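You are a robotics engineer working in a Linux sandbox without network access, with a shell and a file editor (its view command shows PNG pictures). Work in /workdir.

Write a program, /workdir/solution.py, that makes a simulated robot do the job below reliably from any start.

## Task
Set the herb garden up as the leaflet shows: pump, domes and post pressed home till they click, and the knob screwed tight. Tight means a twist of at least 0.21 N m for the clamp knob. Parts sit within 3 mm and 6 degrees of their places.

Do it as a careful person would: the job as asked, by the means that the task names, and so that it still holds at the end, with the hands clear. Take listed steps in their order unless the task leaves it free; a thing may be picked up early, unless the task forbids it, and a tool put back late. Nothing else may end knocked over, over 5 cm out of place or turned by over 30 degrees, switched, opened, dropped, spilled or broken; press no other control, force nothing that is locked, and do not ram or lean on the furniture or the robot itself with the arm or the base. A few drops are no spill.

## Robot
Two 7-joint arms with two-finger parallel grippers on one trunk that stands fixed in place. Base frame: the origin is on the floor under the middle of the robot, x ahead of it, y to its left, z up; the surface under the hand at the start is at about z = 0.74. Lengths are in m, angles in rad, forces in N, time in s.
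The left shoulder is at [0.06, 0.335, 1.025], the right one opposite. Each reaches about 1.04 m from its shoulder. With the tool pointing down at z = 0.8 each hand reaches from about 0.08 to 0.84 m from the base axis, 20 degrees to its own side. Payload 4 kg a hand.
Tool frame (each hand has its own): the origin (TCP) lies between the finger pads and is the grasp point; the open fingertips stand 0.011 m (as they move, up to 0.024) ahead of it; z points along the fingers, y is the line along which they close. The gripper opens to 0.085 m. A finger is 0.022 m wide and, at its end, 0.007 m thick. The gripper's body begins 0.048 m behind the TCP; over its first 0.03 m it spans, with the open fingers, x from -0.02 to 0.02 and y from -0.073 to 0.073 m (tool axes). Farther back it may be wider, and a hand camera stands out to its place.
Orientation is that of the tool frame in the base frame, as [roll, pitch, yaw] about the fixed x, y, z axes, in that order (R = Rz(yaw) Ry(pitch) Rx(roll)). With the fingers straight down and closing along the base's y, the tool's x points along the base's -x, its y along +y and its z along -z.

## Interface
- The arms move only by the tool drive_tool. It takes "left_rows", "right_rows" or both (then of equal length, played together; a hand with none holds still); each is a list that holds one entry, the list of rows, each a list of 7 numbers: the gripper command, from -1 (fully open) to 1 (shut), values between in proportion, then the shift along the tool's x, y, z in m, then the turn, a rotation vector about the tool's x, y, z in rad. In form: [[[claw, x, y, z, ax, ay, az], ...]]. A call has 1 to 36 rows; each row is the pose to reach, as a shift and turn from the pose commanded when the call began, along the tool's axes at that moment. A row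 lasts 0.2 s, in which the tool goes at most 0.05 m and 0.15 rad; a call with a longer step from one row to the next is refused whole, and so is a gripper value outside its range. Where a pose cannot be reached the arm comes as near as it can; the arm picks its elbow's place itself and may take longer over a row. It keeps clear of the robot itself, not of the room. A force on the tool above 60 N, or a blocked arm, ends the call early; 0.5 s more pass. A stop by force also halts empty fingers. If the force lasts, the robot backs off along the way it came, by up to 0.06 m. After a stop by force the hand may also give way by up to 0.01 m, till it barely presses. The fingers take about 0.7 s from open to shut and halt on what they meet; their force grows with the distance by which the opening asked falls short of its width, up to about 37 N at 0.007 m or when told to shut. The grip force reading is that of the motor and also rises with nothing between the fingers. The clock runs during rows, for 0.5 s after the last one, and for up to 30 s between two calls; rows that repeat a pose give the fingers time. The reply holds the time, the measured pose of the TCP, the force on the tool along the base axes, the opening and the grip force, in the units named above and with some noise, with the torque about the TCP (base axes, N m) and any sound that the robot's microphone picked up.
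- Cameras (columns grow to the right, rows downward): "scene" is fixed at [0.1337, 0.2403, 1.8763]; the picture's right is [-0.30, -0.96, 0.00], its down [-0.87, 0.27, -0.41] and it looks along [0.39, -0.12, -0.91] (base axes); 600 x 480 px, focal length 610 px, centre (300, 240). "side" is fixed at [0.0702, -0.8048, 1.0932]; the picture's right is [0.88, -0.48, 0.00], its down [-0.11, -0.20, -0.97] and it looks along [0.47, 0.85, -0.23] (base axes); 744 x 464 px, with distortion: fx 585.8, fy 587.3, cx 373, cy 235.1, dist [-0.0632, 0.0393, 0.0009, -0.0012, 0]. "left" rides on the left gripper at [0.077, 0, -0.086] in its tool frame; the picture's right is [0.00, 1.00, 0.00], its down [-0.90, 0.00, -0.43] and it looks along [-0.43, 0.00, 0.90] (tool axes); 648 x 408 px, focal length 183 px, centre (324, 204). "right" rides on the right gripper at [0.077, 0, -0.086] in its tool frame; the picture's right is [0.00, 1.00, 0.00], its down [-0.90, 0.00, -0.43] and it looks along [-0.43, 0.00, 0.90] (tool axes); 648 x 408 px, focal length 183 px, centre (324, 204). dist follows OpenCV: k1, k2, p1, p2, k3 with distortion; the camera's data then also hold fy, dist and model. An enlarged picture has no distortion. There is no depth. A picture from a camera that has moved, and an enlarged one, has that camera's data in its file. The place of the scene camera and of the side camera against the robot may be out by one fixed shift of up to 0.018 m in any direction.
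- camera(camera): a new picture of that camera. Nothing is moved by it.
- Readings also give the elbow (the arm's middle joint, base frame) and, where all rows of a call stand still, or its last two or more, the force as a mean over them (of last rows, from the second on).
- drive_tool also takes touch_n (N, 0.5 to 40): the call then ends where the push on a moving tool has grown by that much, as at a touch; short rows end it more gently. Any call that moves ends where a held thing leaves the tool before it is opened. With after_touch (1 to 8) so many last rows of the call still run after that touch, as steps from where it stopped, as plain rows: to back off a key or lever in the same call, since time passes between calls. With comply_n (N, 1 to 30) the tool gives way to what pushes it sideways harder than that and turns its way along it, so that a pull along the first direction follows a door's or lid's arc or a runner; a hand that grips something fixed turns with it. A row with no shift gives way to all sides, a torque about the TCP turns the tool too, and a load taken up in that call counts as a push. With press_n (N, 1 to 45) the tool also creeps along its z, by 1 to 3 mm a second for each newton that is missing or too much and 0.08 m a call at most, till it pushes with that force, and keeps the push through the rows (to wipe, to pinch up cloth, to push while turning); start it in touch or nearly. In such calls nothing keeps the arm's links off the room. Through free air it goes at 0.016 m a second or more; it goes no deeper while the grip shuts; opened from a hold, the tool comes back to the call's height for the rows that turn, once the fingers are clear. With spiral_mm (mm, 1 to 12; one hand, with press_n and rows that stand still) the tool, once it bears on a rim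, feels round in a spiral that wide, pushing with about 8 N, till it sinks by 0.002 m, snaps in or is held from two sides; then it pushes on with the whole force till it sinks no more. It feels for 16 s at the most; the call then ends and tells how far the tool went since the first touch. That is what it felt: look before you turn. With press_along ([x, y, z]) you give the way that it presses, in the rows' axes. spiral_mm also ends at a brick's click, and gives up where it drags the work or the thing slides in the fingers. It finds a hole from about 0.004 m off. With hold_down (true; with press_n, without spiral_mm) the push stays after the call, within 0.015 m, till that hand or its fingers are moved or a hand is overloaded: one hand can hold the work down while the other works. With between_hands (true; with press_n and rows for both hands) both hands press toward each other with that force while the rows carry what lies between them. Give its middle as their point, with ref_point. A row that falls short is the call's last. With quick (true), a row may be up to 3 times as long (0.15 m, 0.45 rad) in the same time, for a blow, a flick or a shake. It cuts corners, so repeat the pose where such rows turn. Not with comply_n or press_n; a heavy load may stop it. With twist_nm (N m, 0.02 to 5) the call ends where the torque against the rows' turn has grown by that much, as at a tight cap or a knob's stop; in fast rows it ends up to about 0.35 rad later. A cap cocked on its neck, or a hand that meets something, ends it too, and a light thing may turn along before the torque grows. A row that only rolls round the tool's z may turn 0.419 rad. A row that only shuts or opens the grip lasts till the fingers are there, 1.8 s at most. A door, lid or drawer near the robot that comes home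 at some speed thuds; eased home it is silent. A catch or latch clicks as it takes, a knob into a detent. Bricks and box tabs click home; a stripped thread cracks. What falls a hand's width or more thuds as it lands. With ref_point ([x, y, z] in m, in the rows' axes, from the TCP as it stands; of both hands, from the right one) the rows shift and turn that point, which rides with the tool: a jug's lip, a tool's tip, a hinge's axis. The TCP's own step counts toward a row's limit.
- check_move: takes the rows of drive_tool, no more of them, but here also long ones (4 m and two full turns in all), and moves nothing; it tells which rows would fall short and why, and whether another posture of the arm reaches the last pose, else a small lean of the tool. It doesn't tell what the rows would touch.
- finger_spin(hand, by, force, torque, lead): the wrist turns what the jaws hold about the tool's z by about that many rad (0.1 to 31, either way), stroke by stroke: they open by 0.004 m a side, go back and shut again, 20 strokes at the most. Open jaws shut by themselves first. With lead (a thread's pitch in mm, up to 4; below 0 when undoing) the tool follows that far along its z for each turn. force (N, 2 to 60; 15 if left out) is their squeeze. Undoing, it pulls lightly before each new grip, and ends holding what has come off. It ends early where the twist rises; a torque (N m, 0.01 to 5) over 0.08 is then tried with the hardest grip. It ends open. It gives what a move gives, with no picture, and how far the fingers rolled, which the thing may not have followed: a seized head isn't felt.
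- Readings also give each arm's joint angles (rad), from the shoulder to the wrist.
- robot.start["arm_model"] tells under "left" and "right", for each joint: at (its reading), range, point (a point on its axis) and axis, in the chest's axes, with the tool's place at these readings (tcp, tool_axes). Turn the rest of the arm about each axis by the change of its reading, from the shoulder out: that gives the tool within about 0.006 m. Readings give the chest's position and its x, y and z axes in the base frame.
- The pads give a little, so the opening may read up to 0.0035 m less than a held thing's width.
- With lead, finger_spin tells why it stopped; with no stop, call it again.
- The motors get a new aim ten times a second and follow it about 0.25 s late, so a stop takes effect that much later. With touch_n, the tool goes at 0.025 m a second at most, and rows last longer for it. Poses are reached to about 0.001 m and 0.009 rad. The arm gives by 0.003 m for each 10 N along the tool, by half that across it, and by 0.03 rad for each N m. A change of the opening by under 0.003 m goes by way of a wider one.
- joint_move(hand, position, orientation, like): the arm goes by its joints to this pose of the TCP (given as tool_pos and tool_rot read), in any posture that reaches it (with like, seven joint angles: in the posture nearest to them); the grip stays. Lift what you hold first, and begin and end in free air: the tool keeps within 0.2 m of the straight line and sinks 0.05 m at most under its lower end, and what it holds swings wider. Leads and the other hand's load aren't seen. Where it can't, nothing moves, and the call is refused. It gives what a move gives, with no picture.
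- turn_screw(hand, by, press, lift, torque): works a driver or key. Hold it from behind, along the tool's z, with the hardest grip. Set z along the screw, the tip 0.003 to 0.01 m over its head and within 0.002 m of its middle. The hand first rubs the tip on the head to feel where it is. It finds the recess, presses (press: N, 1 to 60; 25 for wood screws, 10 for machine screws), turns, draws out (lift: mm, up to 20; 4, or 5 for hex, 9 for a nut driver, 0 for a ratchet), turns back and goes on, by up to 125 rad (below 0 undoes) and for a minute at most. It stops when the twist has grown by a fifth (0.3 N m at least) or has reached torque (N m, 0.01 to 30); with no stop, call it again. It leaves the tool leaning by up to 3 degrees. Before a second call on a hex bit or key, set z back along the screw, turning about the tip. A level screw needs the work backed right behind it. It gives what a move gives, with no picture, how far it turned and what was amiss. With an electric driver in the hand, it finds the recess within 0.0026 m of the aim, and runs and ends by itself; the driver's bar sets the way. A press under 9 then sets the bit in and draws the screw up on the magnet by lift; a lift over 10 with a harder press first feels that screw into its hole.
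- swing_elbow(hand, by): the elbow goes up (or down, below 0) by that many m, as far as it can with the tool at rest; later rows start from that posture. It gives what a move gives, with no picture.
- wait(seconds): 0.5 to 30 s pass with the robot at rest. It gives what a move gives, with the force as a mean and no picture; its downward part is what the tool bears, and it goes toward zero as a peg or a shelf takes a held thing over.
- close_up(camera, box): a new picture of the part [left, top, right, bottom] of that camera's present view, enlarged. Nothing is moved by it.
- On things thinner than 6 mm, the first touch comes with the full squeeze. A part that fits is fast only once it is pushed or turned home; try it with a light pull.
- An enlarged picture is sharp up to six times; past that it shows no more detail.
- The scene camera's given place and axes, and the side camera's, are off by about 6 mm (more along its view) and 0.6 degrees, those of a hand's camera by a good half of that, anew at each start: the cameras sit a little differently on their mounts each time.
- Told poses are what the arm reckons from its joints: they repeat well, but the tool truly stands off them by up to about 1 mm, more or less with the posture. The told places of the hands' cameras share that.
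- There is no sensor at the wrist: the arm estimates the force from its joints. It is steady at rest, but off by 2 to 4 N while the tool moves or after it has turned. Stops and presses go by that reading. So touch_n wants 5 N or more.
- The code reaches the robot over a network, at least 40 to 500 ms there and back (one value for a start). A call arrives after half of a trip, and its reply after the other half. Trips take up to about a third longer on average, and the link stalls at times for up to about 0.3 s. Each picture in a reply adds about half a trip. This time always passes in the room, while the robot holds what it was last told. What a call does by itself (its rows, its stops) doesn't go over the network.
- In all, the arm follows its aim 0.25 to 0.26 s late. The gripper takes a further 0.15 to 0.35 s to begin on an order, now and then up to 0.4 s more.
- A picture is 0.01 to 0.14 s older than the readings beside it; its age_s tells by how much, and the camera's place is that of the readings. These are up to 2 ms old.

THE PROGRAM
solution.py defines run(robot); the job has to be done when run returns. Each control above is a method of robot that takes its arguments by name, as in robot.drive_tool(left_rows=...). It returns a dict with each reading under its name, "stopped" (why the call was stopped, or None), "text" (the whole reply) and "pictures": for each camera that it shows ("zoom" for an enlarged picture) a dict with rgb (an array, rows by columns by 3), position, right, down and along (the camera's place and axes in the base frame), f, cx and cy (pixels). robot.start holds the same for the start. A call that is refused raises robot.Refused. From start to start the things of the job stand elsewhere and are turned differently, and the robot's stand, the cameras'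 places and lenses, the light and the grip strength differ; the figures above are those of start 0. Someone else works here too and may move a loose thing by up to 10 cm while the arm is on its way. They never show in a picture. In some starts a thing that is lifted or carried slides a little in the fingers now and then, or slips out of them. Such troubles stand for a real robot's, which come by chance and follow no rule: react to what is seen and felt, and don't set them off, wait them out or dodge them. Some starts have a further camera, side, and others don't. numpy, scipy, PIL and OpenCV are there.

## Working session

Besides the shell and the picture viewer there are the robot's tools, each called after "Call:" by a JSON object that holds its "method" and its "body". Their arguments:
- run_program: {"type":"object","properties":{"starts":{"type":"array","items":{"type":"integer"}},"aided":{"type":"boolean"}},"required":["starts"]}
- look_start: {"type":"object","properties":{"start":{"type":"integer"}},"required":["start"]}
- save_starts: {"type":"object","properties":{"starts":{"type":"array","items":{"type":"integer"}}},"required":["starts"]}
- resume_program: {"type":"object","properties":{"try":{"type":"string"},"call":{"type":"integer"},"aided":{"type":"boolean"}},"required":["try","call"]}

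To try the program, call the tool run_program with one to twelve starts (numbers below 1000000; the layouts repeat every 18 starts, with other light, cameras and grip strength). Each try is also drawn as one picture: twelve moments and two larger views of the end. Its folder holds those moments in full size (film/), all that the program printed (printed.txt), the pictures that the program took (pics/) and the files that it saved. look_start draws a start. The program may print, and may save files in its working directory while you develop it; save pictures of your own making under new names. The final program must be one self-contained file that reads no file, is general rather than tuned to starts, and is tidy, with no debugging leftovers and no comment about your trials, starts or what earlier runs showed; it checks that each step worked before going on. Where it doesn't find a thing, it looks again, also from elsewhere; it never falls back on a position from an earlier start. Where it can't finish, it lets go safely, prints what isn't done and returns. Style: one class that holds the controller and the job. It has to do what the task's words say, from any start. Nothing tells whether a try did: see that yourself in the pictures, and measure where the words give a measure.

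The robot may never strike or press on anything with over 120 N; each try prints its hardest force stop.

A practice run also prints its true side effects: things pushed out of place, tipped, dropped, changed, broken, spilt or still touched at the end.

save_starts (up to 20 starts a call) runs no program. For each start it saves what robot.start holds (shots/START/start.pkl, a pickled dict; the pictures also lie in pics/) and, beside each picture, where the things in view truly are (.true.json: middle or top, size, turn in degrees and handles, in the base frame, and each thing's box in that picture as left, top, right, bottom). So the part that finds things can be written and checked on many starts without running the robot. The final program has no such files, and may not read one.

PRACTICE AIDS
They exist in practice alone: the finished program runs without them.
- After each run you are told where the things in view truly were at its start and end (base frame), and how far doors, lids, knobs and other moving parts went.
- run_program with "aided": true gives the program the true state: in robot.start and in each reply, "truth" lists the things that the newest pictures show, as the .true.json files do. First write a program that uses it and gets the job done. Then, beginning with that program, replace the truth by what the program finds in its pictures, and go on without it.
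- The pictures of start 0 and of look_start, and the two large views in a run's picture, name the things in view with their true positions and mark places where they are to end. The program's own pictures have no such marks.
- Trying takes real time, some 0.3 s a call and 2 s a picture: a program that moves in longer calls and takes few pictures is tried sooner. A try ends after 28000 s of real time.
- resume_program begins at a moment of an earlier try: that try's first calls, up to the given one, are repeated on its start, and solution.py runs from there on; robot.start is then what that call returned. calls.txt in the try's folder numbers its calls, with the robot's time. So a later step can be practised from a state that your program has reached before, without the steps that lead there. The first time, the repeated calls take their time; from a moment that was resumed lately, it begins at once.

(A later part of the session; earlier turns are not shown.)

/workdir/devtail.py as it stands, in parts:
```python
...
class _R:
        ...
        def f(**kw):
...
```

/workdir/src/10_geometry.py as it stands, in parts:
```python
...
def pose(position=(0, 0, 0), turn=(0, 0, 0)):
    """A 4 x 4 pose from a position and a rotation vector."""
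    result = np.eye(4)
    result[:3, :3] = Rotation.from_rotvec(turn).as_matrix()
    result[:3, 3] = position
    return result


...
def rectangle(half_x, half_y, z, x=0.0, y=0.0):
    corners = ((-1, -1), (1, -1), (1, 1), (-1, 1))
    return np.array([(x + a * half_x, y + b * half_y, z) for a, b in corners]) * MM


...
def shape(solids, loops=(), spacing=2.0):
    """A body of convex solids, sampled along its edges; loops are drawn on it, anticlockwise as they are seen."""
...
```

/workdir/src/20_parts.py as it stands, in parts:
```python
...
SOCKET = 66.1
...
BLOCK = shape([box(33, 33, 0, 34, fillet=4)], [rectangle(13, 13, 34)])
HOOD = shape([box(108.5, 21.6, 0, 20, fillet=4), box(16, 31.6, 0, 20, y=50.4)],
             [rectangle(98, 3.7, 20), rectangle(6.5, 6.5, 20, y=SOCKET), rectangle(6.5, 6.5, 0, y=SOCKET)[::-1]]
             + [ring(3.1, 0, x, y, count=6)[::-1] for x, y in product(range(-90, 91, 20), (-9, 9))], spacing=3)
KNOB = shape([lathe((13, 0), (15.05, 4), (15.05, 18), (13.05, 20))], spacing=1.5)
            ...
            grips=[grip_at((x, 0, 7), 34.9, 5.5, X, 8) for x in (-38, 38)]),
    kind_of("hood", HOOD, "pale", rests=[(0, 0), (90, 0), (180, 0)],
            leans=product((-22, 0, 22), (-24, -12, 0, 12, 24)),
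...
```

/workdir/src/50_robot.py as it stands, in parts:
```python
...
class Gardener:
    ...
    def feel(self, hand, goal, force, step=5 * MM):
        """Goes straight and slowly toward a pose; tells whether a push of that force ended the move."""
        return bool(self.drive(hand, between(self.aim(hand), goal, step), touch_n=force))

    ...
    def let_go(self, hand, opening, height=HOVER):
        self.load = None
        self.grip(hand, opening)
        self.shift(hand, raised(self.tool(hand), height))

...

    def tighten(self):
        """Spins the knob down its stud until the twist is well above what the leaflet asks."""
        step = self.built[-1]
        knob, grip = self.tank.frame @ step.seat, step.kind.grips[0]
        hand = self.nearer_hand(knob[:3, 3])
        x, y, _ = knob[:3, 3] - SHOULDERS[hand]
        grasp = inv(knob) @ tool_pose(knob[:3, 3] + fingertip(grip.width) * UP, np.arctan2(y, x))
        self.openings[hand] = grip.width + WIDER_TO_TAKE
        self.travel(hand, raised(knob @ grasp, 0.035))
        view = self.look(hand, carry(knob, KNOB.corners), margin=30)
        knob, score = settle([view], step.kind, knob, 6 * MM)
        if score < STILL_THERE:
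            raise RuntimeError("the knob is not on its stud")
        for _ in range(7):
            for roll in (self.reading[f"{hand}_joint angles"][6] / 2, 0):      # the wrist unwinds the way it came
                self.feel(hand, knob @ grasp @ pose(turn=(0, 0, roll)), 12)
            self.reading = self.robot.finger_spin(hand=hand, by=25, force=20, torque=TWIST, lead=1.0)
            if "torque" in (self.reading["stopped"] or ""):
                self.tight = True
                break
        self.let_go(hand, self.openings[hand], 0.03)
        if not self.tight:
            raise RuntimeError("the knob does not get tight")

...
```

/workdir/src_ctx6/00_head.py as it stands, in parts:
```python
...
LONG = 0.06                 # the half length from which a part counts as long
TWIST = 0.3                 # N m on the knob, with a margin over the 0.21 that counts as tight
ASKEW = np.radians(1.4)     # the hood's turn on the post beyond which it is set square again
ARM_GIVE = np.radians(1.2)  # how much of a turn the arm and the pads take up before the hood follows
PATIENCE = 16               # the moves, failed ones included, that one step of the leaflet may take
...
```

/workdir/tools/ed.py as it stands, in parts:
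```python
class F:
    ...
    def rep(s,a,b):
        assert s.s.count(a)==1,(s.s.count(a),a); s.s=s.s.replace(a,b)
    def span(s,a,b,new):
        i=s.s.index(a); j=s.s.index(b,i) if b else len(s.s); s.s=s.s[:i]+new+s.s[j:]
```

```bash
cd /workdir && cp -r src src_ctx7 && python - <<'E'
import sys; sys.path.insert(0,'tools')
from ed import F
with F('src/20_parts.py') as f:
    f.rep("""HOOD = shape([box(108.5, 21.6, 0, 20, fillet=4), box(16, 31.6, 0, 20, y=50.4)],
             [rectangle(98, 3.7, 20), rectangle(6.5, 6.5, 20, y=SOCKET), rectangle(6.5, 6.5, 0, y=SOCKET)[::-1]]
""","""HOOD = shape([box(110.3, 22.15, 0, 16.6, fillet=5.3), box(16, 31.9, 0, 20, y=50.1)],
             [rectangle(100, 3.75, 16.6), rectangle(6.5, 6.5, 20, y=SOCKET), rectangle(6.5, 6.5, 0, y=SOCKET)[::-1]]
""")
    f.rep("rests=[(0, 0), (90, 0), (180, 0)],","rests=[(0, 0), (90, 0), (174.4, 0)],")
E
cat runs/02[89]*/log.txt | python -c "
import sys,re,collections,numpy as np
D=collections.defaultdict(list)
for l in sys.stdin:
    m=re.match(r'\s+(load|settle|fit) ([a-z ]+) pic \d+ ([\d.]+)(?:/([\d.]+))?',l)
    if m: D[m[1],m[2]].append(max(float(m[3]),float(m[4] or 0)))
for k in sorted(D): print(k,len(D[k]),np.percentile(D[k],[0,10,50,90]).round(2))
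"; ls runs | tail -20; grep -h "finge" runs/028_start3[6-9]/log.txt | cut -c1-330 | sed 's/ q \[[^]]*\]//'
```

```text
('fit', 'basket') 162 [0.67 0.75 0.82 0.88]
('fit', 'deck') 72 [0.6  0.75 0.83 0.91]
('fit', 'hood') 43 [0.55 0.58 0.7  0.81]
('fit', 'knob') 18 [0.75 0.76 0.81 0.84]
('fit', 'plug') 54 [0.76 0.79 0.83 0.89]
('fit', 'post') 40 [0.6  0.73 0.76 0.81]
('fit', 'tank') 302 [0.49 0.68 0.78 0.84]
('load', 'basket') 54 [0.71 0.74 0.78 0.83]
('load', 'deck') 20 [0.82 0.83 0.88 0.9 ]
('load', 'dome') 56 [0.8  0.84 0.86 0.88]
('load', 'hood') 24 [0.5  0.54 0.61 0.76]
('load', 'knob') 19 [0.75 0.77 0.79 0.81]
('load', 'plug') 54 [0.77 0.8  0.84 0.87]
('load', 'post') 21 [0.62 0.72 0.78 0.81]
('load', 'pump') 19 [0.81 0.82 0.85 0.88]
('settle', 'basket') 118 [0.57 0.69 0.79 0.85]
('settle', 'deck') 34 [0.77 0.81 0.84 0.92]
('settle', 'dome') 240 [0.47 0.76 0.83 0.88]
('settle', 'hood') 60 [0.7  0.74 0.88 0.93]
('settle', 'knob') 143 [0.6  0.65 0.75 0.85]
('settle', 'packed post') 65 [0.51 0.63 0.71 0.76]
('settle', 'plug') 156 [0.79 0.86 0.91 0.94]
('settle', 'post') 37 [0.23 0.3  0.71 0.76]
('settle', 'pump') 25 [0.63 0.75 0.85 0.93]
('settle', 'tank') 368 [0.56 0.71 0.79 0.85]
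028_start38
028_start39
028_start40
028_start41
028_start42
028_start43
028_start44
028_start45
028_start46
028_start47
029_start48
029_start49
029_start50
029_start51
029_start52
029_start53
030_start48
031_start48
032_start48
033_start48
      #300 t742.3 l finge 0  [0.6271, 0.0667, 1.0034] F [5.1, -1.5, -1.6] w 0.0452 fingers rolled: 15.533 strokes: 6
      #303 t812.8 l finge 0  [0.6266, 0.0664, 1.0023] F [2.0, -1.6, -0.1] w 0.0448 fingers rolled: 15.533 strokes: 6
      #306 t862.9 l finge 0  [0.6272, 0.0662, 1.0028] F [-1.5, 1.2, 2.1] w 0.0456 fingers rolled: 6.772 strokes: 5 stopped: the twist at the wrist rose to the torque asked for
Setback: the fingers did not get hold of the dome
      #438 t1233.3 l finge 0  [0.6224, 0.1126, 1.0026] F [-4.0, -0.5, 1.2] w 0.0445 fingers rolled: 15.708 strokes: 6
      #441 t1305.1 l finge 0  [0.6223, 0.1127, 1.0029] F [-2.1, -1.0, 2.1] w 0.0448 fingers rolled: 15.533 strokes: 6
      #444 t1354.5 l finge 0  [0.6213, 0.1133, 1.0037] F [1.8, -0.5, 0.6] w 0.0456 fingers rolled: 6.336 strokes: 5 stopped: the twist at the wrist rose to the torque asked for
      #467 t1424.6 l finge 0  [0.624, 0.1115, 1.0045] F [-0.1, -0.6, -0.3] w 0.0448 fingers rolled: 0.017 strokes: 2 stopped: the twist at the wrist rose to the torque asked for
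Setback: the fingers did not get hold of the plug
      #348 t925.1 l finge 0  [0.6754, 0.2395, 1.0024] F [-0.2, 6.9, 1.2] w 0.0444 fingers rolled: 15.533 strokes: 6
      #351 t999.1 l finge 0  [0.6753, 0.2397, 1.0032] F [-0.1, 4.7, 2.3] w 0.0452 fingers rolled: 15.533 strokes: 6
      #354 t1050.5 l finge 0  [0.6763, 0.2399, 1.0042] F [-0.8, -1.4, -1.7] w 0.0455 fingers rolled: 6.772 strokes: 5 stopped: the twist at the wrist rose to the torque asked for
      #375 t1098.8 l finge 0  [0.6795, 0.2385, 1.0048] F [1.1, -0.2, 1.2] w 0.0461 fingers rolled: 0.017 strokes: 2 stopped: the twist at the wrist rose to the torque asked for
Setback: the fingers did not get hold of the dome
      #341 t915.9 l finge 0  [0.6269, 0.0734, 1.002] F [7.2, 9.5, -5.9] w 0.0445 fingers rolled: 15.533 strokes: 6
      #344 t988.3 l finge 0  [0.6278, 0.0726, 1.0037] F [5.4, 8.2, -3.1] w 0.0452 fingers rolled: 15.533 strokes: 6
      #347 t1039.2 l finge 0  [0.6277, 0.072, 1.0039] F [-1.5, -5.0, 2.9] w 0.0456 fingers rolled: 6.772 strokes: 5 stopped: the twist at the wrist rose to the torque asked for
```

```bash
cd /workdir && python - <<'E'
import sys; sys.path.insert(0,'tools')
from ed import F
with F('src/00_head.py') as f:
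    f.rep("""TWIST = 0.3                 # N m on the knob, with a margin over the 0.21 that counts as tight
""","""TWIST = 0.3                 # N m on the knob, with a margin over the 0.21 that counts as tight
LAST_NIP = 0.4              # and that of a last short turn, since the arm only estimates the twist
""")
with F('src/50_robot.py') as f:
    f.rep('''    def tighten(self):
''','''    def spin(self, hand, tool, angle, torque):
        """Turns the knob on by that angle at the most; True once the twist has reached the torque."""
        for roll in (self.reading[f"{hand}_joint angles"][6] / 2, 0):      # the wrist unwinds the way it came
            self.feel(hand, tool @ pose(turn=(0, 0, roll)), 12)
        self.reading = self.robot.finger_spin(hand=hand, by=angle, force=20, torque=torque, lead=1.0)
        return "torque" in (self.reading["stopped"] or "")

    def tighten(self):
''')
    f.span('''        for _ in range(7):
''','''        self.let_go(hand, self.openings[hand], 0.03)''','''        self.tight = any(self.spin(hand, knob @ grasp, 25, TWIST) for _ in range(7))
        if self.tight:
            self.spin(hand, knob @ grasp, 0.8, LAST_NIP)
''')
E
./build.sh dev
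```

```text
1825 solution.py
```

Call:
{"method": "run_program", "body": {"starts": [54,55,56,57,58,59,60,61,62], "aided": true}}

```text
start 54: the program ran to its end; ended at 1046 s after 332 calls; force stops 0; side effects: none; picture: runs/034_start54/film.png
truly, at the start (base frame, m): herb garden tank middle [0.664, 0.054, 0.78], turned -110.0 degrees; planting deck middle [0.439, 0.265, 0.746], turned -105.0 degrees; net basket middle [0.426, -0.295, 0.765], turned 106.0 degrees; basil seed plug middle [0.716, -0.123, 0.769], turned -72.0 degrees; net basket middle [0.499, -0.051, 0.765], turned -159.0 degrees; basil seed plug middle [0.661, -0.217, 0.769], turned 20.0 degrees; net basket middle [0.393, -0.089, 0.765], turned 159.0 degrees; basil seed plug middle [0.744, -0.195, 0.769], turned -84.0 degrees; grow light hood middle [0.79, 0.466, 0.75], turned 12.0 degrees; water pump middle [0.622, 0.377, 0.755], turned 40.0 degrees; grow dome middle [0.563, -0.15, 0.76], turned 59.0 degrees; grow dome middle [0.448, 0.039, 0.76], turned 65.0 degrees; grow dome middle [0.875, -0.186, 0.76], turned 180.0 degrees; lamp post middle [0.705, 0.262, 0.847], turned -91.0 degrees; clamp knob middle [0.798, -0.122, 0.75], turned -91.0 degrees; packing block middle [0.705, 0.262, 0.757], turned -91.0 degrees
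truly, at the end (base frame, m): herb garden tank middle [0.582, 0.082, 0.78], turned -110.0 degrees; planting deck middle [0.566, 0.088, 0.814], turned -110.0 degrees; net basket middle [0.54, 0.017, 0.809], turned -155.0 degrees; basil seed plug middle [0.593, 0.158, 0.817], turned -17.0 degrees; net basket middle [0.593, 0.158, 0.809], turned 180.0 degrees; basil seed plug middle [0.54, 0.016, 0.817], turned 120.0 degrees; net basket middle [0.566, 0.088, 0.809], turned -177.0 degrees; basil seed plug middle [0.567, 0.088, 0.817], turned -30.0 degrees; grow light hood middle [0.593, 0.079, 0.965], turned -112.0 degrees; water pump middle [0.578, 0.124, 0.763], turned 70.0 degrees; grow dome middle [0.566, 0.088, 0.843], turned 83.0 degrees; grow dome middle [0.593, 0.158, 0.843], turned 88.0 degrees; grow dome middle [0.54, 0.017, 0.843], turned 129.0 degrees; lamp post middle [0.627, 0.065, 0.887], turned -110.0 degrees; clamp knob middle [0.627, 0.065, 0.985], turned -139.0 degrees

start 55: the program ran to its end; ended at 1038 s after 388 calls; force stops 0; side effects: none; picture: runs/034_start55/film.png
truly, at the start (base frame, m): herb garden tank middle [0.732, 0.104, 0.78], turned 74.0 degrees; planting deck middle [0.418, 0.284, 0.746], turned -115.0 degrees; net basket middle [0.632, -0.254, 0.765], turned -133.0 degrees; basil seed plug middle [0.536, 0.122, 0.769], turned 164.0 degrees; net basket middle [0.373, -0.036, 0.765], turned -47.0 degrees; basil seed plug middle [0.873, -0.329, 0.769], turned -135.0 degrees; net basket middle [0.749, -0.233, 0.765], turned -175.0 degrees; basil seed plug middle [0.669, -0.144, 0.769], turned -57.0 degrees; grow light hood middle [0.692, 0.419, 0.75], turned -79.0 degrees; water pump middle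 [0.574, 0.004, 0.755], turned -105.0 degrees; grow dome middle [0.579, -0.082, 0.76], turned 18.0 degrees; grow dome middle [0.781, -0.38, 0.76], turned 117.0 degrees; grow dome middle [0.493, -0.271, 0.76], turned 7.0 degrees; lamp post middle [0.822, 0.344, 0.847], turned -93.0 degrees; clamp knob middle [0.719, -0.086, 0.75], turned 0.0 degrees
truly, at the end (base frame, m): herb garden tank middle [0.664, 0.104, 0.78], turned 81.0 degrees; planting deck middle [0.683, 0.101, 0.814], turned -99.0 degrees; net basket middle [0.673, 0.027, 0.809], turned -107.0 degrees; basil seed plug middle [0.696, 0.175, 0.817], turned 141.0 degrees; net basket middle [0.695, 0.175, 0.809], turned -77.0 degrees; basil seed plug middle [0.674, 0.026, 0.817], turned -130.0 degrees; net basket middle [0.684, 0.101, 0.809], turned -168.0 degrees; basil seed plug middle [0.684, 0.1, 0.817], turned -66.0 degrees; grow light hood middle [0.652, 0.106, 0.965], turned 82.0 degrees; water pump middle [0.676, 0.064, 0.763], turned -99.0 degrees; grow dome middle [0.695, 0.175, 0.843], turned 3.0 degrees; grow dome middle [0.673, 0.027, 0.843], turned 125.0 degrees; grow dome middle [0.684, 0.101, 0.843], turned 30.0 degrees; lamp post middle [0.617, 0.111, 0.887], turned -98.0 degrees; clamp knob middle [0.617, 0.111, 0.985], turned -68.0 degrees

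start 56: the program ran to its end; ended at 998 s after 333 calls; force stops 0; side effects: none; picture: runs/034_start56/film.png
truly, at the start (base frame, m): herb garden tank middle [0.715, 0.24, 0.78], turned -92.0 degrees; planting deck middle [0.476, 0.422, 0.746], turned 94.0 degrees; net basket middle [0.705, -0.244, 0.765], turned 32.0 degrees; basil seed plug middle [0.512, 0.203, 0.769], turned 106.0 degrees; net basket middle [0.494, 0.106, 0.765], turned 159.0 degrees; basil seed plug middle [0.82, -0.022, 0.769], turned -59.0 degrees; net basket middle [0.521, -0.254, 0.765], turned -136.0 degrees; basil seed plug middle [0.481, -0.016, 0.769], turned 90.0 degrees; grow light hood middle [0.744, 0.538, 0.75], turned -84.0 degrees; water pump middle [0.593, 0.151, 0.755], turned 39.0 degrees; grow dome middle [0.671, -0.066, 0.76], turned -173.0 degrees; grow dome middle [0.694, 0.052, 0.76], turned 10.0 degrees; grow dome middle [0.733, -0.155, 0.76], turned 15.0 degrees; lamp post middle [0.88, 0.441, 0.847], turned -58.0 degrees; clamp knob middle [0.834, 0.222, 0.75], turned -34.0 degrees
truly, at the end (base frame, m): herb garden tank middle [0.628, 0.24, 0.78], turned -92.0 degrees; planting deck middle [0.611, 0.241, 0.814], turned 88.0 degrees; net basket middle [0.612, 0.241, 0.809], turned 105.0 degrees; basil seed plug middle [0.615, 0.316, 0.817], turned 78.0 degrees; net basket middle [0.614, 0.316, 0.809], turned 172.0 degrees; basil seed plug middle [0.61, 0.166, 0.817], turned -32.0 degrees; net basket middle [0.609, 0.166, 0.809], turned -138.0 degrees; basil seed plug middle [0.612, 0.241, 0.817], turned 148.0 degrees; grow light hood middle [0.64, 0.24, 0.965], turned -92.0 degrees; water pump middle [0.611, 0.278, 0.763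], turned 88.0 degrees; grow dome middle [0.612, 0.241, 0.843], turned -175.0 degrees; grow dome middle [0.614, 0.316, 0.843], turned 53.0 degrees; grow dome middle [0.609, 0.166, 0.843], turned 74.0 degrees; lamp post middle [0.676, 0.238, 0.887], turned 179.0 degrees; clamp knob middle [0.676, 0.238, 0.985], turned -15.0 degrees

start 57: the program ran to its end; ended at 1047 s after 334 calls; force stops 0; side effects: none; picture: runs/034_start57/film.png
truly, at the start (base frame, m): herb garden tank middle [0.716, 0.056, 0.78], turned -99.0 degrees; planting deck middle [0.511, 0.417, 0.746], turned -88.0 degrees; net basket middle [0.688, -0.133, 0.765], turned -110.0 degrees; basil seed plug middle [0.776, -0.128, 0.769], turned -82.0 degrees; net basket middle [0.649, -0.258, 0.765], turned -47.0 degrees; basil seed plug middle [0.559, -0.238, 0.769], turned -64.0 degrees; net basket middle [0.695, -0.411, 0.765], turned 40.0 degrees; basil seed plug middle [0.492, -0.426, 0.769], turned 66.0 degrees; grow light hood middle [0.655, 0.379, 0.75], turned -85.0 degrees; water pump middle [0.393, -0.104, 0.755], turned -159.0 degrees; grow dome middle [0.776, -0.221, 0.76], turned -168.0 degrees; grow dome middle [0.575, -0.148, 0.76], turned -95.0 degrees; grow dome middle [0.369, -0.233, 0.76], turned 102.0 degrees; lamp post middle [0.797, 0.27, 0.847], turned -86.0 degrees; clamp knob middle [0.572, 0.166, 0.75], turned 77.0 degrees; packing block middle [0.797, 0.27, 0.757], turned -86.0 degrees
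truly, at the end (base frame, m): herb garden tank middle [0.582, 0.08, 0.78], turned -99.0 degrees; planting deck middle [0.565, 0.082, 0.814], turned -99.0 degrees; net basket middle [0.577, 0.155, 0.809], turned -88.0 degrees; basil seed plug middle [0.577, 0.155, 0.817], turned -61.0 degrees; net basket middle [0.566, 0.082, 0.809], turned -9.0 degrees; basil seed plug middle [0.566, 0.081, 0.817], turned -28.0 degrees; net basket middle [0.553, 0.007, 0.809], turned 75.0 degrees; basil seed plug middle [0.553, 0.007, 0.817], turned 57.0 degrees; grow light hood middle [0.594, 0.078, 0.965], turned -100.0 degrees; water pump middle [0.57, 0.12, 0.763], turned -99.0 degrees; grow dome middle [0.565, 0.082, 0.843], turned -162.0 degrees; grow dome middle [0.577, 0.155, 0.843], turned -90.0 degrees; grow dome middle [0.553, 0.007, 0.843], turned 180.0 degrees; lamp post middle [0.629, 0.072, 0.887], turned -99.0 degrees; clamp knob middle [0.629, 0.072, 0.985], turned 130.0 degrees

start 58: the program ran to its end; ended at 889 s after 315 calls; force stops 0; side effects: none; picture: runs/034_start58/film.png
truly, at the start (base frame, m): herb garden tank middle [0.721, 0.081, 0.78], turned -83.0 degrees; planting deck middle [0.494, 0.424, 0.746], turned 83.0 degrees; net basket middle [0.571, -0.081, 0.765], turned 51.0 degrees; basil seed plug middle [0.721, -0.219, 0.769], turned -113.0 degrees; net basket middle [0.4, -0.235, 0.765], turned -59.0 degrees; basil seed plug middle [0.485, -0.266, 0.769], turned -157.0 degrees; net basket middle [0.772, -0.346, 0.765], turned -14.0 degrees; basil seed plug middle [0.913, -0.213, 0.769], turned 77.0 degrees; grow light hood middle [0.695, 0.447, 0.75], turned -109.0 degrees; water pump middle [0.526,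 0.118, 0.755], turned 94.0 degrees; grow dome middle [0.444, 0.128, 0.76], turned 174.0 degrees; grow dome middle [0.466, -0.121, 0.76], turned -38.0 degrees; grow dome middle [0.782, -0.106, 0.76], turned -39.0 degrees; lamp post middle [0.802, 0.273, 0.847], turned -96.0 degrees; clamp knob middle [0.535, 0.215, 0.75], turned 137.0 degrees
truly, at the end (base frame, m): herb garden tank middle [0.577, 0.055, 0.78], turned -83.0 degrees; planting deck middle [0.559, 0.052, 0.814], turned 97.0 degrees; net basket middle [0.551, 0.127, 0.809], turned 57.0 degrees; basil seed plug middle [0.559, 0.051, 0.817], turned -77.0 degrees; net basket middle [0.559, 0.052, 0.809], turned -9.0 degrees; basil seed plug middle [0.567, -0.023, 0.817], turned -105.0 degrees; net basket middle [0.568, -0.023, 0.809], turned 8.0 degrees; basil seed plug middle [0.55, 0.126, 0.817], turned 83.0 degrees; grow light hood middle [0.59, 0.057, 0.965], turned -85.0 degrees; water pump middle [0.555, 0.091, 0.763], turned 97.0 degrees; grow dome middle [0.551, 0.127, 0.843], turned 150.0 degrees; grow dome middle [0.568, -0.023, 0.843], turned -16.0 degrees; grow dome middle [0.559, 0.052, 0.843], turned -31.0 degrees; lamp post middle [0.625, 0.061, 0.887], turned -83.0 degrees; clamp knob middle [0.625, 0.061, 0.985], turned -91.0 degrees

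start 59: the program ran to its end; ended at 1792 s after 672 calls; force stops 0; side effects: none; picture: runs/034_start59/film.png
truly, at the start (base frame, m): herb garden tank middle [0.739, 0.143, 0.78], turned -89.0 degrees; planting deck middle [0.45, 0.421, 0.746], turned 147.0 degrees; net basket middle [0.824, -0.057, 0.765], turned 83.0 degrees; basil seed plug middle [0.46, 0.221, 0.769], turned -60.0 degrees; net basket middle [0.595, -0.051, 0.765], turned -124.0 degrees; basil seed plug middle [0.51, 0.044, 0.769], turned 149.0 degrees; net basket middle [0.422, -0.17, 0.765], turned 163.0 degrees; basil seed plug middle [0.723, -0.184, 0.769], turned 152.0 degrees; grow light hood middle [0.759, 0.483, 0.75], turned -112.0 degrees; water pump middle [0.622, 0.143, 0.755], turned -115.0 degrees; grow dome middle [0.64, -0.245, 0.76], turned -137.0 degrees; grow dome middle [0.766, -0.292, 0.76], turned -38.0 degrees; grow dome middle [0.874, -0.201, 0.76], turned 67.0 degrees; lamp post middle [0.864, 0.276, 0.847], turned -82.0 degrees; clamp knob middle [0.655, -0.122, 0.75], turned 8.0 degrees
truly, at the end (base frame, m): herb garden tank middle [0.629, 0.199, 0.78], turned -90.0 degrees; planting deck middle [0.612, 0.199, 0.814], turned 90.0 degrees; net basket middle [0.612, 0.199, 0.809], turned 75.0 degrees; basil seed plug middle [0.613, 0.273, 0.817], turned -29.0 degrees; net basket middle [0.612, 0.273, 0.809], turned -139.0 degrees; basil seed plug middle [0.612, 0.198, 0.817], turned 57.0 degrees; net basket middle [0.612, 0.123, 0.809], turned -149.0 degrees; basil seed plug middle [0.612, 0.122, 0.817], turned -163.0 degrees; grow light hood middle [0.641, 0.199, 0.965], turned -91.0 degrees; water pump middle [0.611, 0.237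, 0.763], turned -90.0 degrees; grow dome middle [0.612, 0.199, 0.843], turned -168.0 degrees; grow dome middle [0.612, 0.123, 0.843], turned -39.0 degrees; grow dome middle [0.612, 0.273, 0.843], turned 157.0 degrees; lamp post middle [0.677, 0.199, 0.887], turned -90.0 degrees; clamp knob middle [0.677, 0.199, 0.985], turned 15.0 degrees

start 60: the program ran to its end; ended at 1104 s after 367 calls; force stops 0; side effects: none; picture: runs/034_start60/film.png
truly, at the start (base frame, m): herb garden tank middle [0.666, 0.111, 0.78], turned -88.0 degrees; planting deck middle [0.385, 0.286, 0.746], turned 162.0 degrees; net basket middle [0.505, 0.158, 0.765], turned 105.0 degrees; basil seed plug middle [0.472, -0.159, 0.769], turned 167.0 degrees; net basket middle [0.503, 0.04, 0.765], turned 2.0 degrees; basil seed plug middle [0.375, -0.254, 0.769], turned -60.0 degrees; net basket middle [0.592, -0.283, 0.765], turned 94.0 degrees; basil seed plug middle [0.651, -0.117, 0.769], turned 90.0 degrees; grow light hood middle [0.488, 0.519, 0.75], turned -50.0 degrees; water pump middle [0.467, -0.046, 0.755], turned -63.0 degrees; grow dome middle [0.768, -0.27, 0.76], turned 56.0 degrees; grow dome middle [0.746, -0.092, 0.76], turned 29.0 degrees; grow dome middle [0.567, -0.13, 0.76], turned -177.0 degrees; lamp post middle [0.734, 0.335, 0.847], turned -119.0 degrees; clamp knob middle [0.388, 0.12, 0.75], turned 175.0 degrees; packing block middle [0.734, 0.335, 0.757], turned -119.0 degrees
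truly, at the end (base frame, m): herb garden tank middle [0.6, 0.11, 0.78], turned -88.0 degrees; planting deck middle [0.583, 0.11, 0.814], turned 92.0 degrees; net basket middle [0.581, 0.185, 0.809], turned 106.0 degrees; basil seed plug middle [0.582, 0.109, 0.817], turned -163.0 degrees; net basket middle [0.582, 0.109, 0.809], turned 5.0 degrees; basil seed plug middle [0.586, 0.035, 0.817], turned -13.0 degrees; net basket middle [0.587, 0.035, 0.809], turned 124.0 degrees; basil seed plug middle [0.58, 0.185, 0.817], turned 92.0 degrees; grow light hood middle [0.612, 0.111, 0.965], turned -87.0 degrees; water pump middle [0.581, 0.147, 0.763], turned -88.0 degrees; grow dome middle [0.587, 0.035, 0.843], turned 57.0 degrees; grow dome middle [0.581, 0.185, 0.843], turned 31.0 degrees; grow dome middle [0.582, 0.109, 0.843], turned -161.0 degrees; lamp post middle [0.648, 0.112, 0.887], turned -88.0 degrees; clamp knob middle [0.648, 0.112, 0.985], turned 123.0 degrees

start 61: the program ran to its end; ended at 971 s after 334 calls; force stops 0; side effects: none; picture: runs/034_start61/film.png
truly, at the start (base frame, m): herb garden tank middle [0.637, 0.171, 0.78], turned -90.0 degrees; planting deck middle [0.428, 0.459, 0.746], turned 33.0 degrees; net basket middle [0.758, -0.057, 0.765], turned 88.0 degrees; basil seed plug middle [0.424, -0.115, 0.769], turned -60.0 degrees; net basket middle [0.576, -0.347, 0.765], turned -176.0 degrees; basil seed plug middle [0.666, 0.003, 0.769], turned 78.0 degrees; net basket middle [0.509, -0.117, 0.765], turned 64.0 degrees; basil seed plug middle [0.598, -0.17, 0.769], turned -169.0 degrees; grow light hood middle [0.637, 0.442, 0.75], turned -83.0 degrees; water pump middle [0.419, 0.162,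 0.755], turned -23.0 degrees; grow dome middle [0.758, 0.2, 0.76], turned 117.0 degrees; grow dome middle [0.511, 0.112, 0.76], turned 49.0 degrees; grow dome middle [0.795, -0.179, 0.76], turned -77.0 degrees; lamp post middle [0.776, 0.365, 0.847], turned -90.0 degrees; clamp knob middle [0.501, 0.188, 0.75], turned -139.0 degrees; packing block middle [0.776, 0.365, 0.757], turned -90.0 degrees
truly, at the end (base frame, m): herb garden tank middle [0.609, 0.171, 0.78], turned -90.0 degrees; planting deck middle [0.592, 0.171, 0.814], turned 90.0 degrees; net basket middle [0.593, 0.246, 0.809], turned 121.0 degrees; basil seed plug middle [0.592, 0.096, 0.817], turned -30.0 degrees; net basket middle [0.592, 0.097, 0.809], turned -116.0 degrees; basil seed plug middle [0.593, 0.246, 0.817], turned 107.0 degrees; net basket middle [0.592, 0.171, 0.809], turned 93.0 degrees; basil seed plug middle [0.592, 0.17, 0.817], turned -141.0 degrees; grow light hood middle [0.621, 0.172, 0.965], turned -92.0 degrees; water pump middle [0.591, 0.209, 0.763], turned 89.0 degrees; grow dome middle [0.593, 0.246, 0.843], turned 72.0 degrees; grow dome middle [0.592, 0.171, 0.843], turned -11.0 degrees; grow dome middle [0.592, 0.097, 0.843], turned -77.0 degrees; lamp post middle [0.657, 0.171, 0.887], turned -91.0 degrees; clamp knob middle [0.657, 0.171, 0.985], turned 165.0 degrees

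start 62: the program ran to its end; ended at 734 s after 339 calls; force stops 1, the hardest at 66 N; side effects: none; picture: runs/034_start62/film.png
truly, at the start (base frame, m): herb garden tank middle [0.643, 0.183, 0.78], turned -89.0 degrees; planting deck middle [0.408, 0.422, 0.746], turned -83.0 degrees; net basket middle [0.512, -0.298, 0.765], turned 104.0 degrees; basil seed plug middle [0.593, -0.319, 0.769], turned 54.0 degrees; net basket middle [0.705, -0.06, 0.765], turned 91.0 degrees; basil seed plug middle [0.745, 0.048, 0.769], turned 85.0 degrees; net basket middle [0.53, 0.116, 0.765], turned -9.0 degrees; basil seed plug middle [0.56, -0.193, 0.769], turned -96.0 degrees; grow light hood middle [0.629, 0.494, 0.75], turned -88.0 degrees; water pump middle [0.625, 0.345, 0.755], turned -19.0 degrees; grow dome middle [0.63, -0.244, 0.76], turned -91.0 degrees; grow dome middle [0.556, -0.043, 0.76], turned 106.0 degrees; grow dome middle [0.716, -0.181, 0.76], turned 128.0 degrees; lamp post middle [0.735, 0.36, 0.847], turned -90.0 degrees; clamp knob middle [0.537, 0.257, 0.75], turned -132.0 degrees
truly, at the end (base frame, m): herb garden tank middle [0.633, 0.207, 0.78], turned -88.0 degrees; planting deck middle [0.614, 0.207, 0.814], turned -88.0 degrees; net basket middle [0.615, 0.132, 0.809], turned 91.0 degrees; basil seed plug middle [0.615, 0.132, 0.817], turned 101.0 degrees; net basket middle [0.614, 0.207, 0.809], turned 123.0 degrees; basil seed plug middle [0.613, 0.281, 0.817], turned 86.0 degrees; net basket middle [0.612, 0.282, 0.809], turned -38.0 degrees; basil seed plug middle [0.614, 0.207, 0.817], turned -93.0 degrees; grow light hood middle [0.645, 0.207, 0.966], turned -88.0 degrees; water pump middle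 [0.614, 0.244, 0.763], turned -89.0 degrees; grow dome middle [0.615, 0.132, 0.843], turned -44.0 degrees; grow dome middle [0.612, 0.282, 0.843], turned 123.0 degrees; grow dome middle [0.614, 0.207, 0.843], turned -171.0 degrees; lamp post middle [0.681, 0.208, 0.887], turned -88.0 degrees; clamp knob middle [0.537, 0.257, 0.75], turned -132.0 degrees
```

```bash
cd /workdir; python tools/sum.py 034 20; grep -h "finge " runs/034*/log.txt | sed 's/ q \[[^]]*\]//; s/ F \[[^]]*\]//; s/ T \[[^]]*\]//; s/the twist at the wrist rose to the//' | grep -v "15\.[0-9]* strokes: 6$" | cut -c7-200
```

```text
== 034_start54 PU@ DE BA BA BA PL PL 
  #165 miss plug {plu@177 0.91 l0 e1} PL DO DO DO pull PO HO KN yaw-1.4 END left [] tight True cpu 85
== 034_start55 pull PU@ DE-FAIL#99 DE BA BA BA PL PL PL DO DO DO pull PO HO KN yaw-1.5 yaw0.6 END left [] tight True cpu 80
== 034_start56 PU@ DE BA BA BA PL PL 
  #166 miss plug {plu@178 0.90 l0 e1} PL DO DO DO pull PO HO KN yaw-0.1 END left [] tight True cpu 83
== 034_start57 PU@ DE BA BA BA PL PL PL DO DO DO (knob l0>0 t0>-0) pull ? PO HO KN yaw-0.5 END left [] tight True cpu 77
== 034_start58 PU DE BA BA BA PL PL PL DO DO DO pull PO*2 HO KN yaw-1.1 END left [] tight True cpu 76
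== 034_start59 PU-FAIL#47 PU-FAIL#55 PU-FAIL#64 PU-FAIL#72 
  #73 pump does not go onto its seat {pum@92 0.86 l0 e1} PU-FAIL#108 PU-FAIL#116 PU-FAIL#124 PU-FAIL#132 
  #133 pump does not go onto its seat {pum@152 0.87 l0 e0} PU-FAIL#168 PU-FAIL#176 PU-FAIL#184 PU-FAIL#192 
  #193 pump does not go onto its seat {pum@212 0.86 l0 e0} PU-FAIL#251*13@ PU-FAIL#282*13@ PU-FAIL#313*13@ PU-FAIL#344*13@ 
  #345 pump does not go onto its seat {pum@364 0.87 l0 e0} PU 
  #391 deck SLIP dt 5.6 d [151, -66, 99] {dec@403 0.80 l0 e0} DE BA BA BA PL PL PL DO DO DO pull PO HO KN yaw-0.6 END left [] tight True cpu 168
== 034_start60 
  #15 views of left camera do not agree PU DE BA BA BA PL PL PL 
  #193 dome SLIP dt 5.9 d [-53, 167, 138] {dom@205 0.79 l0 e3} DO DO DO pull PO HO KN yaw-1.6 yaw0.3 END left [] tight True cpu 96
== 034_start61 PU@ DE BA BA BA 
  #133 miss plug {plu@145 0.89 l0 e1} PL PL PL DO DO DO pull PO HO KN yaw-1.3 END left [] tight True cpu 83
== 034_start62 PU@ DE BA BA BA PL PL PL DO DO DO pull PO HO 
  #283 miss knob <hood 645 207 965 l5> {kno@295 0.67 l0 e1} 
  #302 miss knob <hood 645 207 966 l5> {kno@314 0.66 l0 e1} {kno@320 0.67 l0 e1} 
  #324 t711.7 l drive 2  [0.539, 0.2586, 0.8536] w 0.0479 stops so far: 1, the hardest at 66 N stopped in row 2 (left hand): the force on the tool passed its limit at 66 N (the readings are from after t
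 
  #324 left hand was stopped: stopped in row 2 (left hand): force on tool passed its limit at 66  
  #326 left hand did not get through: no free way 
  #328 left hand did not get through: no free way 
  #330 left hand did not get through: no free way 
  #332 left hand did not get through: no free way 
  #334 left hand did not get through: no free way 
  #336 left hand did not get through: no free way END left [knob] tight False cpu 94
#323 t1015.3 l finge 0  [0.6266, 0.0664, 1.0032] w 0.0461 fingers rolled: 6.789 strokes: 5 stopped:  torque asked for
#326 t1032.0 l finge 0  [0.6266, 0.0664, 1.0047] w 0.0446 fingers rolled: 0.035 strokes: 2 stopped:  torque asked for
#353 t934.8 l finge 0  [0.6159, 0.1108, 1.0043] w 0.0462 fingers rolled: 6.336 strokes: 5 stopped:  torque asked for
#356 t951.4 l finge 0  [0.6168, 0.1099, 1.005] w 0.0459 fingers rolled: 0.489 strokes: 2 stopped:  torque asked for
#379 t1011.5 l finge 0  [0.6198, 0.1089, 1.0044] w 0.0449 fingers rolled: 0.0 strokes: 2 stopped:  torque asked for
#382 t1026.2 l finge 0  [0.6205, 0.1084, 1.0038] w 0.0449 fingers rolled: 0.017 strokes: 2 stopped:  torque asked for
#324 t969.3 l finge 0  [0.6765, 0.2383, 1.0032] w 0.0456 fingers rolled: 6.789 strokes: 5 stopped:  torque asked for
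#327 t985.4 l finge 0  [0.6761, 0.238, 1.0039] w 0.0456 fingers rolled: 0.279 strokes: 2 stopped:  torque asked for
#325 t1016.8 l finge 0  [0.6292, 0.0721, 1.0043] w 0.0451 fingers rolled: 6.772 strokes: 5 stopped:  torque asked for
#328 t1032.8 l finge 0  [0.6291, 0.072, 1.0048] w 0.046 fingers rolled: 0.017 strokes: 2 stopped:  torque asked for
#306 t861.2 l finge 0  [0.625, 0.0607, 1.0052] w 0.0455 fingers rolled: 6.789 strokes: 5 stopped:  torque asked for
#309 t877.1 l finge 0  [0.6249, 0.0609, 1.0052] w 0.0455 fingers rolled: 0.262 strokes: 2 stopped:  torque asked for
#663 t1763.9 l finge 0  [0.6769, 0.1992, 1.0031] w 0.046 fingers rolled: 6.789 strokes: 5 stopped:  torque asked for
#666 t1780.4 l finge 0  [0.6766, 0.1988, 1.005] w 0.046 fingers rolled: 0.262 strokes: 2 stopped:  torque asked for
#334 t1006.9 l finge 0  [0.6471, 0.1122, 1.0036] w 0.046 fingers rolled: 6.789 strokes: 5 stopped:  torque asked for
#337 t1023.7 l finge 0  [0.6474, 0.1118, 1.005] w 0.046 fingers rolled: 0.279 strokes: 2 stopped:  torque asked for
#358 t1073.7 l finge 0  [0.6488, 0.1109, 1.0049] w 0.046 fingers rolled: 0.314 strokes: 2 stopped:  torque asked for
#361 t1090.2 l finge 0  [0.6489, 0.1109, 1.0053] w 0.046 fingers rolled: 0.349 strokes: 2 stopped:  torque asked for
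#325 t943.0 l finge 0  [0.6574, 0.1704, 1.0036] w 0.0456 fingers rolled: 6.789 strokes: 5 stopped:  torque asked for
#328 t958.5 l finge 0  [0.6572, 0.1703, 1.0048] w 0.0456 fingers rolled: 0.017 strokes: 2 stopped:  torque asked for
```

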